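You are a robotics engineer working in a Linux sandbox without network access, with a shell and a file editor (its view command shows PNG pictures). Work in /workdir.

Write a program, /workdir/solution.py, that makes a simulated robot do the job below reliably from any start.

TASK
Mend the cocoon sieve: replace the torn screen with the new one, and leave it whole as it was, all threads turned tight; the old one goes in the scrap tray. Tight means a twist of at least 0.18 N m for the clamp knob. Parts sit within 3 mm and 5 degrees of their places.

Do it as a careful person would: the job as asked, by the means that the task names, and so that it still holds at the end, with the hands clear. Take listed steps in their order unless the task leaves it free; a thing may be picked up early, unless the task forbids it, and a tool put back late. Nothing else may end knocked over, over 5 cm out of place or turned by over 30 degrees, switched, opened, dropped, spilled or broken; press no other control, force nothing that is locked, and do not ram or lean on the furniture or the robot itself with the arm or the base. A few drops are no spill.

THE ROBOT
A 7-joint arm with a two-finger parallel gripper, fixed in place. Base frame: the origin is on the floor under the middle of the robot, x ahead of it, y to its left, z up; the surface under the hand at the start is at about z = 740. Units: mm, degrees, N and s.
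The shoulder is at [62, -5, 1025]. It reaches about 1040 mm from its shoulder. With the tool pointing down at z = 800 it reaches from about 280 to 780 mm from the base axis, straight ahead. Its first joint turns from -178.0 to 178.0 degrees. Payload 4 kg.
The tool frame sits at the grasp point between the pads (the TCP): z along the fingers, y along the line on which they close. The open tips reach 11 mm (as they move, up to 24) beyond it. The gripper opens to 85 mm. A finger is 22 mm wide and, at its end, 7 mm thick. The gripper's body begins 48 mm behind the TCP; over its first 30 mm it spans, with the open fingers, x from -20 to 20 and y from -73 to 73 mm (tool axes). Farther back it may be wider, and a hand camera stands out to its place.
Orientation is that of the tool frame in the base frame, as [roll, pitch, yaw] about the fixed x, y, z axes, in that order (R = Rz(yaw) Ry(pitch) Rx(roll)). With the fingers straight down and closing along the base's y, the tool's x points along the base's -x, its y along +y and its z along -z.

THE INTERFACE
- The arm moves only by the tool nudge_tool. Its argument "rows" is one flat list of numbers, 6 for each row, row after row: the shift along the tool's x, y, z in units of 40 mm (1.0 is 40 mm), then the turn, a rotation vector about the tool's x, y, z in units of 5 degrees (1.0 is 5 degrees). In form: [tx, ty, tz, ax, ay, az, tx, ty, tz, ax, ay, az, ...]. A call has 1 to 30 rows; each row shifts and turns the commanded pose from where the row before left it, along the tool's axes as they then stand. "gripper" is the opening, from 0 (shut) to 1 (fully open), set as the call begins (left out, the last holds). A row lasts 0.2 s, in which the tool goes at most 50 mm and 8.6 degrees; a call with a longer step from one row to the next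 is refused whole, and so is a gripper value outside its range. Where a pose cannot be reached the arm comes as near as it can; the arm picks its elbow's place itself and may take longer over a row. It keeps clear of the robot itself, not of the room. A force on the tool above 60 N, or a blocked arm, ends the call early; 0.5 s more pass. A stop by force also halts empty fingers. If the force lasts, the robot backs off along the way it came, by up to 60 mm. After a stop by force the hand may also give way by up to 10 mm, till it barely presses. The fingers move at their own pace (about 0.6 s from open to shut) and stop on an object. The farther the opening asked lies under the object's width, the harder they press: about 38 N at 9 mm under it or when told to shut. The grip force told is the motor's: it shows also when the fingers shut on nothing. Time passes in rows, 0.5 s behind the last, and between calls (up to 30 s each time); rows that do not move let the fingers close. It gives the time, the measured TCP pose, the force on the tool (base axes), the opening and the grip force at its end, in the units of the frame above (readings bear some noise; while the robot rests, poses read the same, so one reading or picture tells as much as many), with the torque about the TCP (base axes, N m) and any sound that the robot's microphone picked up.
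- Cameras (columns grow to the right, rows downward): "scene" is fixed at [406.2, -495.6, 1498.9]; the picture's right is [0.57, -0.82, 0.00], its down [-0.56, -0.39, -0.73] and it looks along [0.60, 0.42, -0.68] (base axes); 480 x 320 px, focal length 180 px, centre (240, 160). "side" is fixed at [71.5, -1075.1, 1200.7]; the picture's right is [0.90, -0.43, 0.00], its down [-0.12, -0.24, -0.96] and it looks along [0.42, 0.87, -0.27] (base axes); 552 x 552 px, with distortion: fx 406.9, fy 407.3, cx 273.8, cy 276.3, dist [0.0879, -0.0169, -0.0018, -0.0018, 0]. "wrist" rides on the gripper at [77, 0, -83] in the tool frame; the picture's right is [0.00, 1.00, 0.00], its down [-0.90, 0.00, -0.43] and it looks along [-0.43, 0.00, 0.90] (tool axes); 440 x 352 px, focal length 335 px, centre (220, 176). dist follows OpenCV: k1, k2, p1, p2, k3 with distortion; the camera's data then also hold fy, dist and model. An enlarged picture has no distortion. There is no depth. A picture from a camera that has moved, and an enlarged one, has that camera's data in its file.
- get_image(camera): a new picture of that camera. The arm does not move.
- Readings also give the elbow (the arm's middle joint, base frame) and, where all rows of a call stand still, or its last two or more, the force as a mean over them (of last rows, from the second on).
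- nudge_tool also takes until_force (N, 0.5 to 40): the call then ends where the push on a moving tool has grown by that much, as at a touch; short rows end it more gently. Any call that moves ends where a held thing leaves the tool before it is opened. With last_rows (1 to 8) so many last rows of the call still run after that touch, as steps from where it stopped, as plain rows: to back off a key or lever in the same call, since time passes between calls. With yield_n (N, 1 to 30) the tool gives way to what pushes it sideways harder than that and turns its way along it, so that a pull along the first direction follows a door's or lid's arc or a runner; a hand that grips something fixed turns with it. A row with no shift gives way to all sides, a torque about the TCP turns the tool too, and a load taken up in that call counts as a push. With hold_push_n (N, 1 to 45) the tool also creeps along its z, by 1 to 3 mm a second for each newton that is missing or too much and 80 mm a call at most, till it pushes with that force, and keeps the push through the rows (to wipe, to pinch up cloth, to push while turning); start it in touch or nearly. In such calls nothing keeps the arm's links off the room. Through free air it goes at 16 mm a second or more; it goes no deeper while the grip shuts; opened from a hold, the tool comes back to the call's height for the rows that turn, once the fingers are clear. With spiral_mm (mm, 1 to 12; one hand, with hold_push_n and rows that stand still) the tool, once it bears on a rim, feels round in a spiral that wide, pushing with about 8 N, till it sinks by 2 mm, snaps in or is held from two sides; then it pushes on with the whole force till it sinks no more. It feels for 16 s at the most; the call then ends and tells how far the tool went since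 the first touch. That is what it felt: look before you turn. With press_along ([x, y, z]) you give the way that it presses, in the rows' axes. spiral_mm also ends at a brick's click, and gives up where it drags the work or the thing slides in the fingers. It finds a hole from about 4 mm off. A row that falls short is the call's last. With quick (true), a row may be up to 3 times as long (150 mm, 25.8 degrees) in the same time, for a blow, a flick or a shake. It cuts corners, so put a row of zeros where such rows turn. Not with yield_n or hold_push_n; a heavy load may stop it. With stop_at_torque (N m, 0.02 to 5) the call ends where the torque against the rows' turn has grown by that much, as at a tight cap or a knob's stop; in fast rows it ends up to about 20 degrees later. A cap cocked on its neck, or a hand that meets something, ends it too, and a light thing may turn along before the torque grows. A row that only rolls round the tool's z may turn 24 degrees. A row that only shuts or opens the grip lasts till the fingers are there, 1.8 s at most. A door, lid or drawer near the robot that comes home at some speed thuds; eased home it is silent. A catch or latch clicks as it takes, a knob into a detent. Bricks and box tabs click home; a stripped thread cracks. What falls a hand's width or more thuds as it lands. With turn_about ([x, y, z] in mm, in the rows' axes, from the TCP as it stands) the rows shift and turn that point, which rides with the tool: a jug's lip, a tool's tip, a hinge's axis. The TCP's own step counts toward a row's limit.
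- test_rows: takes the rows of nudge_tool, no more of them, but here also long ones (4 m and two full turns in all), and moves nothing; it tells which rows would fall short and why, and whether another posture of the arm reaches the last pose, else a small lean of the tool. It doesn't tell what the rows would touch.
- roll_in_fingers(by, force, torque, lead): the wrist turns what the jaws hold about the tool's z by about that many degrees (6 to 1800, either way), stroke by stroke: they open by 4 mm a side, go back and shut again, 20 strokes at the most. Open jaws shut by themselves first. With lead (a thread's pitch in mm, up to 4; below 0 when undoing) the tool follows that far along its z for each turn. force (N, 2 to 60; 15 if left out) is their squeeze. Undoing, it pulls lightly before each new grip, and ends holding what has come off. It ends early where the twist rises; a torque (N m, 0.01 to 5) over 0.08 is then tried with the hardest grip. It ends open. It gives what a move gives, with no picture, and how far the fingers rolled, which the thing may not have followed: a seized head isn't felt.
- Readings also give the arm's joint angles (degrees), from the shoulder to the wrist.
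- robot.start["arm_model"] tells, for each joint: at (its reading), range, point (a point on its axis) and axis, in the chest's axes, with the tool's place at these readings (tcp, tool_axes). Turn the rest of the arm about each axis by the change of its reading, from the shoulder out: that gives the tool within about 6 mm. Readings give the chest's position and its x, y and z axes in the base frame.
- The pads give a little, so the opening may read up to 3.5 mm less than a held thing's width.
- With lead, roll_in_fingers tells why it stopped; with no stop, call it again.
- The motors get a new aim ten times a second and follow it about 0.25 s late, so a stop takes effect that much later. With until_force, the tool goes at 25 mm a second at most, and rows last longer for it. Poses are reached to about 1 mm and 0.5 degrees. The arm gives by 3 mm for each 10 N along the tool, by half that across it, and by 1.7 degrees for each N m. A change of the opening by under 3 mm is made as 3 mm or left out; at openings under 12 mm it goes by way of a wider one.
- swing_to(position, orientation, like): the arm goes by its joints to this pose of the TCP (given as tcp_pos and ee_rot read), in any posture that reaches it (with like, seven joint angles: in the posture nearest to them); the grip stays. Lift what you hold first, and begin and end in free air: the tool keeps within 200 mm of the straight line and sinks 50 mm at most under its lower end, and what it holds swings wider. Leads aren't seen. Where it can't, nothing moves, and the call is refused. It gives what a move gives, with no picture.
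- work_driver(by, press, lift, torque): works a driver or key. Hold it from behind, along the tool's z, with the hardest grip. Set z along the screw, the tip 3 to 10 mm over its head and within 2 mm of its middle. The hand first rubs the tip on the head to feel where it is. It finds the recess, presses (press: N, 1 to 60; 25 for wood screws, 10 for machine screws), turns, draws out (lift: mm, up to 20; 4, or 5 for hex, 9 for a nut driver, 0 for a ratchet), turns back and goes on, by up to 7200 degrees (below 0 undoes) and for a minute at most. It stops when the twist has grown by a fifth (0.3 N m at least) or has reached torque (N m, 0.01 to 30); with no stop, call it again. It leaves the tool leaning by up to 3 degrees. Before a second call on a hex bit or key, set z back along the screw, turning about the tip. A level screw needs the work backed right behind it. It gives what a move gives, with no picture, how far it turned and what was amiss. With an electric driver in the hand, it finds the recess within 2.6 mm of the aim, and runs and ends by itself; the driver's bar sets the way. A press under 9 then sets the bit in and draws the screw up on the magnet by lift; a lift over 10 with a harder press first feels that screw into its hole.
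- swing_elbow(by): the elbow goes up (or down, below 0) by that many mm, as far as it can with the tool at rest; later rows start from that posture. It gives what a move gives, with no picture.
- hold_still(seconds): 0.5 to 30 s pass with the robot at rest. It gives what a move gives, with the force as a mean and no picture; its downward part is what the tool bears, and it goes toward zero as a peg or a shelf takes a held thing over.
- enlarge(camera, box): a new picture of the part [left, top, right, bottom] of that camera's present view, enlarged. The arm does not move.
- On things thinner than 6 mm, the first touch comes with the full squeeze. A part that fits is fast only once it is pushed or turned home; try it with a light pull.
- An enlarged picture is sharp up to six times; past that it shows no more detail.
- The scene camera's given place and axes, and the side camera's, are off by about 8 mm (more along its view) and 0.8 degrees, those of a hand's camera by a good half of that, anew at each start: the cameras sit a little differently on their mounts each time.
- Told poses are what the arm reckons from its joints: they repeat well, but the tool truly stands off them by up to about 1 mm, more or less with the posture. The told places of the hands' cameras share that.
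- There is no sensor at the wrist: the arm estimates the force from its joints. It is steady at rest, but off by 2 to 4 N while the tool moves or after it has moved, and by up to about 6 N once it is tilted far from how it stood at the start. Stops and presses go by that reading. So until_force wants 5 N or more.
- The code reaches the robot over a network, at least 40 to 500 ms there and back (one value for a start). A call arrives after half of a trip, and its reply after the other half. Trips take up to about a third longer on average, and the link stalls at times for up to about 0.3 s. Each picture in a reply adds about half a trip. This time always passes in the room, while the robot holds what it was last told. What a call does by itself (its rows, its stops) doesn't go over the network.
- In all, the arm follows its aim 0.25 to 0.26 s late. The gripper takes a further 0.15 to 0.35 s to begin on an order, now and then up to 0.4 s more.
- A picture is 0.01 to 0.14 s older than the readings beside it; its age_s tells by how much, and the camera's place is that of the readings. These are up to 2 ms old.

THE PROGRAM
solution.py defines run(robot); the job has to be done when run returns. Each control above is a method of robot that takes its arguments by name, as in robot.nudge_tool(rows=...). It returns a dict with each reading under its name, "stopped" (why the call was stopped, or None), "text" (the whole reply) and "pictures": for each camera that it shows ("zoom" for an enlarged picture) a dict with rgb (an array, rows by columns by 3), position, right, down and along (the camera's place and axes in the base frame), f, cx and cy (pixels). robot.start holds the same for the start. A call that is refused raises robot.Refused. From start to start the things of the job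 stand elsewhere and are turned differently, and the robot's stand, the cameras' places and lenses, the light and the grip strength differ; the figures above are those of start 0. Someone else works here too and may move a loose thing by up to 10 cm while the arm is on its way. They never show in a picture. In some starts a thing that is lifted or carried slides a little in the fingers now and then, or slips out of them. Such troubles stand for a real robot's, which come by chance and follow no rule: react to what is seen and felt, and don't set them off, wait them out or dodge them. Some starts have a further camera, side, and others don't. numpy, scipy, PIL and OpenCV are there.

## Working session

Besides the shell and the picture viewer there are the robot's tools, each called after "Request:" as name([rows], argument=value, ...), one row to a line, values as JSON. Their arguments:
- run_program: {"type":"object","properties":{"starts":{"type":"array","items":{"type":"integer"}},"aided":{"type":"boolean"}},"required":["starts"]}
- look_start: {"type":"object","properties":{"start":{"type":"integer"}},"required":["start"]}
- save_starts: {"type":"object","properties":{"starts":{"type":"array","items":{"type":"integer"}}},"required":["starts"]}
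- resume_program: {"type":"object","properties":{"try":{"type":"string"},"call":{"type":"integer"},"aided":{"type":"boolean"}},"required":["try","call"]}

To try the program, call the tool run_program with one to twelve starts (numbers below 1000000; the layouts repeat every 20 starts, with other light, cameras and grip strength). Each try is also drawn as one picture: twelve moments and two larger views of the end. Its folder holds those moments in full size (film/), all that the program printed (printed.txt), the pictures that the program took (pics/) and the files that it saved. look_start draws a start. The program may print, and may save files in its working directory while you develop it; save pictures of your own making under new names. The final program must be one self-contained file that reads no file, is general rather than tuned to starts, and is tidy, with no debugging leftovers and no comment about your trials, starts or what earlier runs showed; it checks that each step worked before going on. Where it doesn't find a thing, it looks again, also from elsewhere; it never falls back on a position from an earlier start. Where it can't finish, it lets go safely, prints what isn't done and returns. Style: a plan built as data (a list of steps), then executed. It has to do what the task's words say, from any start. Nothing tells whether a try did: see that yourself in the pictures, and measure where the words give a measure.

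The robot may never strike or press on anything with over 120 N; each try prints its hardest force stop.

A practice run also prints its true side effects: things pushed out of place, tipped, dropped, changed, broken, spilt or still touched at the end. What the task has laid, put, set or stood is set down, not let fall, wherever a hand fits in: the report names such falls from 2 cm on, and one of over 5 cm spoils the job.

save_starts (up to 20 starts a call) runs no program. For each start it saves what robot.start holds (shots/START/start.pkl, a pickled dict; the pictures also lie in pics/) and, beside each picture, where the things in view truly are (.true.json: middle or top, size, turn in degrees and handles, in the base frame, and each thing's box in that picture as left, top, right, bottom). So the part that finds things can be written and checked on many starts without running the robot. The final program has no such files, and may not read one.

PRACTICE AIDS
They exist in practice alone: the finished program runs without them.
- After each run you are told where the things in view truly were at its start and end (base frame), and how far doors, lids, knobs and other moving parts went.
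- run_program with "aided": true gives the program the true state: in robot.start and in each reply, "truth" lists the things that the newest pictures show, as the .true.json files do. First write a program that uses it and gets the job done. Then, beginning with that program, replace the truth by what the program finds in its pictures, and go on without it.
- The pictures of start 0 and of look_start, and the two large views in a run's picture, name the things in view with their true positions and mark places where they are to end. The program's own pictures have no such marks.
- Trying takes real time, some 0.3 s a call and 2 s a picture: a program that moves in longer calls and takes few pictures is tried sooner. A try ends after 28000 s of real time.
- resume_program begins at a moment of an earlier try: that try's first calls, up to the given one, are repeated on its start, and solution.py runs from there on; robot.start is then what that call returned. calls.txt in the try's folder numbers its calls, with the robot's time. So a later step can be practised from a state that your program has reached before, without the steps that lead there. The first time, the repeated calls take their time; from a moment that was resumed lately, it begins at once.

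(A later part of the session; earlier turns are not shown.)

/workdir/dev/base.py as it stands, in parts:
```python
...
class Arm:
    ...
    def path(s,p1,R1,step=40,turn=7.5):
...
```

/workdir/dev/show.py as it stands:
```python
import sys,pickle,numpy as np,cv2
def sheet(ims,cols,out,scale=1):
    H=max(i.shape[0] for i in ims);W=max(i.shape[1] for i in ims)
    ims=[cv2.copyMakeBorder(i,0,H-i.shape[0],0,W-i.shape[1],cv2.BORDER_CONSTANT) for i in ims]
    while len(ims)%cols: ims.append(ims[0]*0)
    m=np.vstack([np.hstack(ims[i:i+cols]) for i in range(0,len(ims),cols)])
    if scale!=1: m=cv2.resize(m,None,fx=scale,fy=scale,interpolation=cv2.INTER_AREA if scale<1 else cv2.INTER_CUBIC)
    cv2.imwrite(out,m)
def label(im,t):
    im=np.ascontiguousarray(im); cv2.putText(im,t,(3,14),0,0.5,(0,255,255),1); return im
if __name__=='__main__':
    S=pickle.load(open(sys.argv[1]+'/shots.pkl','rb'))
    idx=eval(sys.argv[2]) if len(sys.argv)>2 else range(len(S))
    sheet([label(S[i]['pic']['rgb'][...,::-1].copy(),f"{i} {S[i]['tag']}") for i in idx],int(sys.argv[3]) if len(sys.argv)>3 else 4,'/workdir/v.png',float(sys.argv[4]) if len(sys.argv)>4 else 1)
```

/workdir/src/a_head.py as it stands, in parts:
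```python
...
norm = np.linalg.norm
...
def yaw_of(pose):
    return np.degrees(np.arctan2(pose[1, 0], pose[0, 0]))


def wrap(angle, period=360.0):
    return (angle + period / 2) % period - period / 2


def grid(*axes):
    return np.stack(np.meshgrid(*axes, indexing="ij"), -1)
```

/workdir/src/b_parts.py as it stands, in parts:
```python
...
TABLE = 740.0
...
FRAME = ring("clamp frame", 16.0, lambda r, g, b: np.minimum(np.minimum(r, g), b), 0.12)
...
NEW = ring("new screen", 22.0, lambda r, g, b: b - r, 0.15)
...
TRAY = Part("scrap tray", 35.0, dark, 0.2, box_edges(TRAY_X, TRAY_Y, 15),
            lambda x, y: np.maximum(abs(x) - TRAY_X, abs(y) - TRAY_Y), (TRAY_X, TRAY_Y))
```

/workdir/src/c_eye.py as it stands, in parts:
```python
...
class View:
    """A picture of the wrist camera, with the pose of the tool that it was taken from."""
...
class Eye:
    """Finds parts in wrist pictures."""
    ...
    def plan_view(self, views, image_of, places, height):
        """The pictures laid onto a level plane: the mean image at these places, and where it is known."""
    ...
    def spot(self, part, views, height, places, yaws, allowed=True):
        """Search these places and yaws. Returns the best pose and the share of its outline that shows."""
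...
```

Request:
run_program(starts=[1,2,7,10,11,12,13,14,16,18], aided=true)

```text
start 1: the program ran to its end; ended at 26 s after 15 calls; force stops 0; side effects: none; picture: runs/006_start1/film.png
truly, at the start (base frame, mm): sieve pan middle [663.0, -157.0, 809.0], turned 173.0 degrees; new screen middle [738.0, -347.0, 751.0], turned -85.0 degrees; green screen middle [663.0, -157.0, 817.0], turned 173.0 degrees; yellow screen middle [663.0, -157.0, 839.0], turned 173.0 degrees; clamp frame middle [663.0, -157.0, 858.0], turned 173.0 degrees; clamp knob middle [755.0, -169.0, 873.0], turned 173.0 degrees; clamp knob middle [570.0, -145.0, 873.0], turned 173.0 degrees; torn screen middle [663.0, -157.0, 795.0], turned 173.0 degrees; scrap tray top [715.0, 128.0, 744.0], turned -85.0 degrees; scrap tray middle [715.0, 128.0, 757.0], turned -85.0 degrees
truly, at the end (base frame, mm): sieve pan middle [663.0, -157.0, 809.0], turned 173.0 degrees; new screen middle [738.0, -347.0, 751.0], turned -85.0 degrees; green screen middle [663.0, -157.0, 817.0], turned 173.0 degrees; yellow screen middle [663.0, -157.0, 839.0], turned 173.0 degrees; clamp frame middle [663.0, -157.0, 858.0], turned 173.0 degrees; clamp knob middle [755.0, -169.0, 873.0], turned 173.0 degrees; clamp knob middle [570.0, -145.0, 873.0], turned 173.0 degrees; torn screen middle [663.0, -157.0, 795.0], turned 173.0 degrees; scrap tray top [715.0, 128.0, 744.0], turned -85.0 degrees; scrap tray middle [715.0, 128.0, 757.0], turned -85.0 degrees; aerator leaflet middle [989.0, 85.0, 873.0], turned -90.0 degrees

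start 2: the program ran to its end; ended at 20 s after 15 calls; force stops 0; side effects: none; picture: runs/006_start2/film.png
truly, at the start (base frame, mm): sieve pan middle [543.0, -275.0, 809.0], turned -164.0 degrees; new screen middle [745.0, -567.0, 751.0], turned -98.0 degrees; green screen middle [543.0, -275.0, 817.0], turned -164.0 degrees; yellow screen middle [543.0, -275.0, 839.0], turned -164.0 degrees; clamp frame middle [543.0, -275.0, 858.0], turned -164.0 degrees; clamp knob middle [632.0, -249.0, 873.0], turned -164.0 degrees; clamp knob middle [453.0, -300.0, 873.0], turned -164.0 degrees; torn screen middle [543.0, -275.0, 795.0], turned -164.0 degrees; scrap tray top [653.0, 71.0, 744.0], turned -108.0 degrees
truly, at the end (base frame, mm): sieve pan middle [543.0, -275.0, 809.0], turned -164.0 degrees; new screen middle [745.0, -567.0, 751.0], turned -98.0 degrees; green screen middle [543.0, -275.0, 817.0], turned -164.0 degrees; yellow screen middle [543.0, -275.0, 839.0], turned -164.0 degrees; clamp frame middle [543.0, -275.0, 858.0], turned -164.0 degrees; clamp knob middle [632.0, -249.0, 873.0], turned -164.0 degrees; clamp knob middle [453.0, -300.0, 873.0], turned -164.0 degrees; torn screen middle [543.0, -275.0, 795.0], turned -164.0 degrees; scrap tray top [653.0, 71.0, 744.0], turned -108.0 degrees

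start 7: the program ran to its end; ended at 24 s after 15 calls; force stops 0; side effects: none; picture: runs/006_start7/film.png
truly, at the start (base frame, mm): sieve pan middle [563.0, 51.0, 809.0], turned -171.0 degrees; new screen middle [814.0, -463.0, 751.0], turned -97.0 degrees; green screen middle [563.0, 51.0, 817.0], turned -171.0 degrees; yellow screen middle [563.0, 51.0, 839.0], turned -171.0 degrees; clamp frame middle [563.0, 51.0, 858.0], turned -171.0 degrees; clamp knob middle [655.0, 66.0, 873.0], turned -171.0 degrees; clamp knob middle [471.0, 37.0, 873.0], turned -171.0 degrees; torn screen middle [563.0, 51.0, 795.0], turned -171.0 degrees; scrap tray top [800.0, 102.0, 744.0], turned -86.0 degrees
truly, at the end (base frame, mm): sieve pan middle [563.0, 51.0, 809.0], turned -171.0 degrees; new screen middle [814.0, -463.0, 751.0], turned -97.0 degrees; green screen middle [563.0, 51.0, 817.0], turned -171.0 degrees; yellow screen middle [563.0, 51.0, 839.0], turned -171.0 degrees; clamp frame middle [563.0, 51.0, 858.0], turned -171.0 degrees; clamp knob middle [655.0, 66.0, 873.0], turned -171.0 degrees; clamp knob middle [471.0, 37.0, 873.0], turned -171.0 degrees; torn screen middle [563.0, 51.0, 795.0], turned -171.0 degrees; scrap tray top [800.0, 102.0, 744.0], turned -86.0 degrees; scrap tray middle [800.0, 102.0, 757.0], turned -86.0 degrees

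start 10: the program ran to its end; ended at 25 s after 15 calls; force stops 0; side effects: none; picture: runs/006_start10/film.png
truly, at the start (base frame, mm): sieve pan middle [544.0, -287.0, 809.0], turned 135.0 degrees; new screen middle [625.0, -535.0, 751.0], turned -85.0 degrees; green screen middle [544.0, -287.0, 817.0], turned 135.0 degrees; yellow screen middle [544.0, -287.0, 839.0], turned 135.0 degrees; clamp frame middle [544.0, -287.0, 858.0], turned 135.0 degrees; clamp knob middle [609.0, -353.0, 873.0], turned 135.0 degrees; clamp knob middle [478.0, -221.0, 873.0], turned 135.0 degrees; torn screen middle [544.0, -287.0, 795.0], turned 135.0 degrees; scrap tray top [618.0, 53.0, 744.0], turned -100.0 degrees
truly, at the end (base frame, mm): sieve pan middle [544.0, -287.0, 809.0], turned 135.0 degrees; new screen middle [625.0, -535.0, 751.0], turned -85.0 degrees; green screen middle [544.0, -287.0, 817.0], turned 135.0 degrees; yellow screen middle [544.0, -287.0, 839.0], turned 135.0 degrees; clamp frame middle [544.0, -287.0, 858.0], turned 135.0 degrees; clamp knob middle [609.0, -353.0, 873.0], turned 135.0 degrees; clamp knob middle [478.0, -221.0, 873.0], turned 135.0 degrees; torn screen middle [544.0, -287.0, 795.0], turned 135.0 degrees; cocoon sieve leaflet middle [866.0, -530.0, 873.0], turned -87.0 degrees

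start 11: the program ran to its end; ended at 23 s after 15 calls; force stops 0; side effects: none; picture: runs/006_start11/film.png
truly, at the start (base frame, mm): sieve pan middle [690.0, -298.0, 809.0], turned 177.0 degrees; new screen middle [846.0, -588.0, 751.0], turned -98.0 degrees; green screen middle [690.0, -298.0, 817.0], turned 177.0 degrees; yellow screen middle [690.0, -298.0, 839.0], turned 177.0 degrees; clamp frame middle [690.0, -298.0, 858.0], turned 177.0 degrees; clamp knob middle [783.0, -303.0, 873.0], turned 177.0 degrees; clamp knob middle [597.0, -292.0, 873.0], turned 177.0 degrees; torn screen middle [690.0, -298.0, 795.0], turned 177.0 degrees; scrap tray top [740.0, -1.0, 744.0], turned -111.0 degrees
truly, at the end (base frame, mm): sieve pan middle [690.0, -298.0, 809.0], turned 177.0 degrees; new screen middle [846.0, -588.0, 751.0], turned -98.0 degrees; green screen middle [690.0, -298.0, 817.0], turned 177.0 degrees; yellow screen middle [690.0, -298.0, 839.0], turned 177.0 degrees; clamp frame middle [690.0, -298.0, 858.0], turned 177.0 degrees; clamp knob middle [783.0, -303.0, 873.0], turned 177.0 degrees; clamp knob middle [597.0, -292.0, 873.0], turned 177.0 degrees; torn screen middle [690.0, -298.0, 795.0], turned 177.0 degrees; scrap tray top [740.0, -1.0, 744.0], turned -111.0 degrees

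start 12: the program ran to its end; ended at 26 s after 15 calls; force stops 0; side effects: none; picture: runs/006_start12/film.png
truly, at the start (base frame, mm): sieve pan middle [366.0, -66.0, 809.0], turned -129.0 degrees; new screen middle [706.0, -408.0, 751.0], turned -91.0 degrees; green screen middle [366.0, -66.0, 817.0], turned -129.0 degrees; yellow screen middle [366.0, -66.0, 839.0], turned -129.0 degrees; clamp frame middle [366.0, -66.0, 858.0], turned -129.0 degrees; clamp knob middle [424.0, 7.0, 873.0], turned -129.0 degrees; clamp knob middle [307.0, -138.0, 873.0], turned -129.0 degrees; torn screen middle [366.0, -66.0, 795.0], turned -129.0 degrees; scrap tray top [645.0, -67.0, 744.0], turned -64.0 degrees
truly, at the end (base frame, mm): sieve pan middle [366.0, -66.0, 809.0], turned -129.0 degrees; new screen middle [706.0, -408.0, 751.0], turned -91.0 degrees; green screen middle [366.0, -66.0, 817.0], turned -129.0 degrees; yellow screen middle [366.0, -66.0, 839.0], turned -129.0 degrees; clamp frame middle [366.0, -66.0, 858.0], turned -129.0 degrees; clamp knob middle [424.0, 7.0, 873.0], turned -129.0 degrees; clamp knob middle [307.0, -138.0, 873.0], turned -129.0 degrees; torn screen middle [366.0, -66.0, 795.0], turned -129.0 degrees; scrap tray top [645.0, -67.0, 744.0], turned -64.0 degrees; aerator leaflet middle [939.0, -15.0, 873.0], turned -90.0 degrees; scrap tray middle [645.0, -67.0, 757.0], turned -64.0 degrees

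start 13: the program ran to its end; ended at 25 s after 15 calls; force stops 0; side effects: none; picture: runs/006_start13/film.png
truly, at the start (base frame, mm): sieve pan middle [339.0, 55.0, 809.0], turned -139.0 degrees; new screen middle [699.0, -376.0, 751.0], turned -93.0 degrees; green screen middle [339.0, 55.0, 817.0], turned -139.0 degrees; yellow screen middle [339.0, 55.0, 839.0], turned -139.0 degrees; clamp frame middle [339.0, 55.0, 858.0], turned -139.0 degrees; clamp knob middle [410.0, 116.0, 873.0], turned -139.0 degrees; clamp knob middle [269.0, -5.0, 873.0], turned -139.0 degrees; torn screen middle [339.0, 55.0, 795.0], turned -139.0 degrees; scrap tray top [614.0, -7.0, 744.0], turned -82.0 degrees; scrap tray middle [614.0, -7.0, 757.0], turned -82.0 degrees
truly, at the end (base frame, mm): sieve pan middle [339.0, 55.0, 809.0], turned -139.0 degrees; new screen middle [699.0, -376.0, 751.0], turned -93.0 degrees; green screen middle [339.0, 55.0, 817.0], turned -139.0 degrees; yellow screen middle [339.0, 55.0, 839.0], turned -139.0 degrees; clamp frame middle [339.0, 55.0, 858.0], turned -139.0 degrees; clamp knob middle [410.0, 116.0, 873.0], turned -139.0 degrees; clamp knob middle [269.0, -5.0, 873.0], turned -139.0 degrees; torn screen middle [339.0, 55.0, 795.0], turned -139.0 degrees; scrap tray top [614.0, -7.0, 744.0], turned -82.0 degrees; cocoon sieve leaflet middle [889.0, -415.0, 873.0], turned -90.0 degrees

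start 14: the program ran to its end; ended at 21 s after 15 calls; force stops 0; side effects: none; picture: runs/006_start14/film.png
truly, at the start (base frame, mm): sieve pan middle [535.0, -262.0, 809.0], turned 152.0 degrees; new screen middle [644.0, -510.0, 751.0], turned -81.0 degrees; green screen middle [535.0, -262.0, 817.0], turned 152.0 degrees; yellow screen middle [535.0, -262.0, 839.0], turned 152.0 degrees; clamp frame middle [535.0, -262.0, 858.0], turned 152.0 degrees; clamp knob middle [618.0, -305.0, 873.0], turned 152.0 degrees; clamp knob middle [453.0, -219.0, 873.0], turned 152.0 degrees; torn screen middle [535.0, -262.0, 795.0], turned 152.0 degrees; scrap tray top [648.0, 34.0, 744.0], turned -84.0 degrees
truly, at the end (base frame, mm): sieve pan middle [535.0, -262.0, 809.0], turned 152.0 degrees; new screen middle [644.0, -510.0, 751.0], turned -81.0 degrees; green screen middle [535.0, -262.0, 817.0], turned 152.0 degrees; yellow screen middle [535.0, -262.0, 839.0], turned 152.0 degrees; clamp frame middle [535.0, -262.0, 858.0], turned 152.0 degrees; clamp knob middle [618.0, -305.0, 873.0], turned 152.0 degrees; clamp knob middle [453.0, -219.0, 873.0], turned 152.0 degrees; torn screen middle [535.0, -262.0, 795.0], turned 152.0 degrees; scrap tray top [648.0, 34.0, 744.0], turned -84.0 degrees; cocoon sieve leaflet middle [861.0, -487.0, 873.0], turned -82.0 degrees

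start 16: the program ran to its end; ended at 29 s after 15 calls; force stops 0; side effects: none; picture: runs/006_start16/film.png
truly, at the start (base frame, mm): sieve pan middle [664.0, -136.0, 809.0], turned 166.0 degrees; new screen middle [757.0, -390.0, 751.0], turned -83.0 degrees; green screen middle [664.0, -136.0, 817.0], turned 166.0 degrees; yellow screen middle [664.0, -136.0, 839.0], turned 166.0 degrees; clamp frame middle [664.0, -136.0, 858.0], turned 166.0 degrees; clamp knob middle [754.0, -158.0, 873.0], turned 166.0 degrees; clamp knob middle [574.0, -114.0, 873.0], turned 166.0 degrees; torn screen middle [664.0, -136.0, 795.0], turned 166.0 degrees; scrap tray top [712.0, 169.0, 744.0], turned -103.0 degrees
truly, at the end (base frame, mm): sieve pan middle [664.0, -136.0, 809.0], turned 166.0 degrees; new screen middle [757.0, -390.0, 751.0], turned -83.0 degrees; green screen middle [664.0, -136.0, 817.0], turned 166.0 degrees; yellow screen middle [664.0, -136.0, 839.0], turned 166.0 degrees; clamp frame middle [664.0, -136.0, 858.0], turned 166.0 degrees; clamp knob middle [754.0, -158.0, 873.0], turned 166.0 degrees; clamp knob middle [574.0, -114.0, 873.0], turned 166.0 degrees; torn screen middle [664.0, -136.0, 795.0], turned 166.0 degrees; scrap tray top [712.0, 169.0, 744.0], turned -103.0 degrees

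start 18: the program ran to its end; ended at 23 s after 15 calls; force stops 0; side effects: none; picture: runs/006_start18/film.png
truly, at the start (base frame, mm): sieve pan middle [386.0, -256.0, 809.0], turned -128.0 degrees; new screen middle [718.0, -476.0, 751.0], turned -83.0 degrees; green screen middle [386.0, -256.0, 817.0], turned -128.0 degrees; yellow screen middle [386.0, -256.0, 839.0], turned -128.0 degrees; clamp frame middle [386.0, -256.0, 858.0], turned -128.0 degrees; clamp knob middle [443.0, -182.0, 873.0], turned -128.0 degrees; clamp knob middle [329.0, -330.0, 873.0], turned -128.0 degrees; torn screen middle [386.0, -256.0, 795.0], turned -128.0 degrees; scrap tray top [686.0, 3.0, 744.0], turned -106.0 degrees; scrap tray middle [686.0, 3.0, 757.0], turned -106.0 degrees
truly, at the end (base frame, mm): sieve pan middle [386.0, -256.0, 809.0], turned -128.0 degrees; new screen middle [718.0, -476.0, 751.0], turned -83.0 degrees; green screen middle [386.0, -256.0, 817.0], turned -128.0 degrees; yellow screen middle [386.0, -256.0, 839.0], turned -128.0 degrees; clamp frame middle [386.0, -256.0, 858.0], turned -128.0 degrees; clamp knob middle [443.0, -182.0, 873.0], turned -128.0 degrees; clamp knob middle [329.0, -330.0, 873.0], turned -128.0 degrees; torn screen middle [386.0, -256.0, 795.0], turned -128.0 degrees; scrap tray top [686.0, 3.0, 744.0], turned -106.0 degrees; aerator leaflet middle [939.0, -15.0, 873.0], turned -90.0 degrees; scrap tray middle [686.0, 3.0, 757.0], turned -106.0 degrees
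```

```bash
cd /workdir; cat runs/006_start11/log.txt
```

```text
survey 4.9 [-51.9, 3.1, 11.0, 89.6, -0.9, 62.3, 0.9]
survey 8.8 [-29.0, 3.6, -7.2, 88.9, 0.5, 62.6, -0.2]
survey 13.2 [-5.6, 4.4, -25.1, 88.7, 2.3, 62.1, -1.4]
survey 17.3 [-11.4, 20.7, -20.1, 77.8, 13.7, 40.9, -9.7]
survey 22.5 [-42.9, 24.1, -7.7, 71.3, 5.6, 43.0, -3.7]
```

```bash
cd /workdir; cat > dev/t2.py <<'E'
import sys,pickle,glob,time,json
sys.path.insert(0,'dev')
from show import sheet,label
exec(''.join(open(f).read() for f in sorted(glob.glob('src/[abc]_*.py'))))
np.set_printoptions(precision=1,suppress=True,linewidth=200)
ims=[]
for d in sorted(glob.glob('runs/006_*')):
    n=int(d.split('start')[1])
    S=pickle.load(open(d+'/shots.pkl','rb'));eye=Eye()
    V=[View(eye,s['pic'],s['width']) for s in S]
    T={t['name']:t for t in json.load(open(f'shots/{n}/pics/000_scene.true.json'))['things'] if t['name']!='scrap tray' or 'top' in t}
    pl=grid(np.arange(150,1100,3.),np.arange(-900,500,3.))
    rgb,known=eye.plan_view(V,lambda v:v.rgb,pl,TABLE)
    r=np.hypot(pl[...,0]-60,pl[...,1]);b=np.degrees(np.arctan2(pl[...,1],pl[...,0]-60))
    eye.table_colour=np.median(rgb[known&(r>400)&(r<700)&(b>-55)&(b<20)],0).astype('f4')
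    out=[]
    for part,name in ((FRAME,'clamp frame'),(NEW,'new screen'),(TRAY,'scrap tray')):
        t0=time.time()
        h=866 if part is FRAME else TABLE+part.height
        p,sc=eye.spot(part,V,h,pl,np.arange(0,180,3))
        p2,sc2=eye.spot(part,V,h,pl,np.arange(0,180,3),norm(pl-p[:2,3],axis=-1)>150)
        c=T[name].get('centre',T[name].get('top'))
        out.append(f"{name[:5]} {sc:.2f}/{sc2:.2f} {p[:2,3]-c[:2]} {wrap(yaw_of(p)-T[name]['yaw'],180):.0f}")
    print(n,eye.table_colour,out,round(time.time()-t0,1))
    ims.append(label(rgb[::-1,::-1,::-1].astype(np.uint8),str(n)))
sheet(ims,4,'v.png')
E
python3 dev/t2.py
```

```text
1 [125.4 123.  113.7] ['clamp 0.57/0.23 [0. 1.] -2', 'new s 0.71/0.18 [-3. -1.] 1', 'scrap 0.81/0.41 [-4. -2.] 1'] 1.8
10 [140.4 133.8 119.6] ['clamp 0.54/0.28 [-4.  5.] 0', 'new s 0.83/0.22 [-4.  4.] 1', 'scrap 0.86/0.35 [-6. -2.] 1'] 1.8
11 [151.5 137.1 119.1] ['clamp 0.35/0.25 [6. 4.] 0', 'new s 0.79/0.22 [6. 0.] 2', 'scrap 0.83/0.35 [1. 4.] 0'] 1.7
12 [158.9 155.6 153.2] ['clamp 0.25/0.25 [663.  96.] 39', 'new s 0.81/0.26 [-7.  3.] 1', 'scrap 0.79/0.37 [-6.  1.] -2'] 1.6
13 [130.2 126.4 116.1] ['clamp 0.25/0.24 [663.  41.] 46', 'new s 0.85/0.21 [-6.  1.] 0', 'scrap 0.87/0.35 [-5. -2.] -2'] 1.7
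14 [160.  156.9 146.6] ['clamp 0.32/0.27 [ 2. -2.] 1', 'new s 0.76/0.20 [ 1. -3.] 0', 'scrap 0.73/0.34 [0. 2.] -3'] 1.6
16 [130.6 126.4 114. ] ['clamp 0.59/0.25 [2. 1.] -1', 'new s 0.72/0.23 [2. 0.] -1', 'scrap 0.85/0.41 [-1.  2.] 1'] 1.6
18 [161.3 155.8 141.7] ['clamp 0.47/0.29 [-2.  1.] -1', 'new s 0.84/0.19 [-4.  5.] -1', 'scrap 0.86/0.36 [-8. -3.] 1'] 1.7
2 [132.  127.3 115.6] ['clamp 0.49/0.27 [3. 2.] 2', 'new s 0.86/0.20 [2. 3.] -1', 'scrap 0.85/0.37 [1. 7.] 0'] 1.7
7 [139.2 131.2 115.7] ['clamp 0.48/0.21 [-2.  0.] 0', 'new s 0.88/0.16 [-1.  1.] 1', 'scrap 0.79/0.41 [-5. -3.] 2'] 1.7
```

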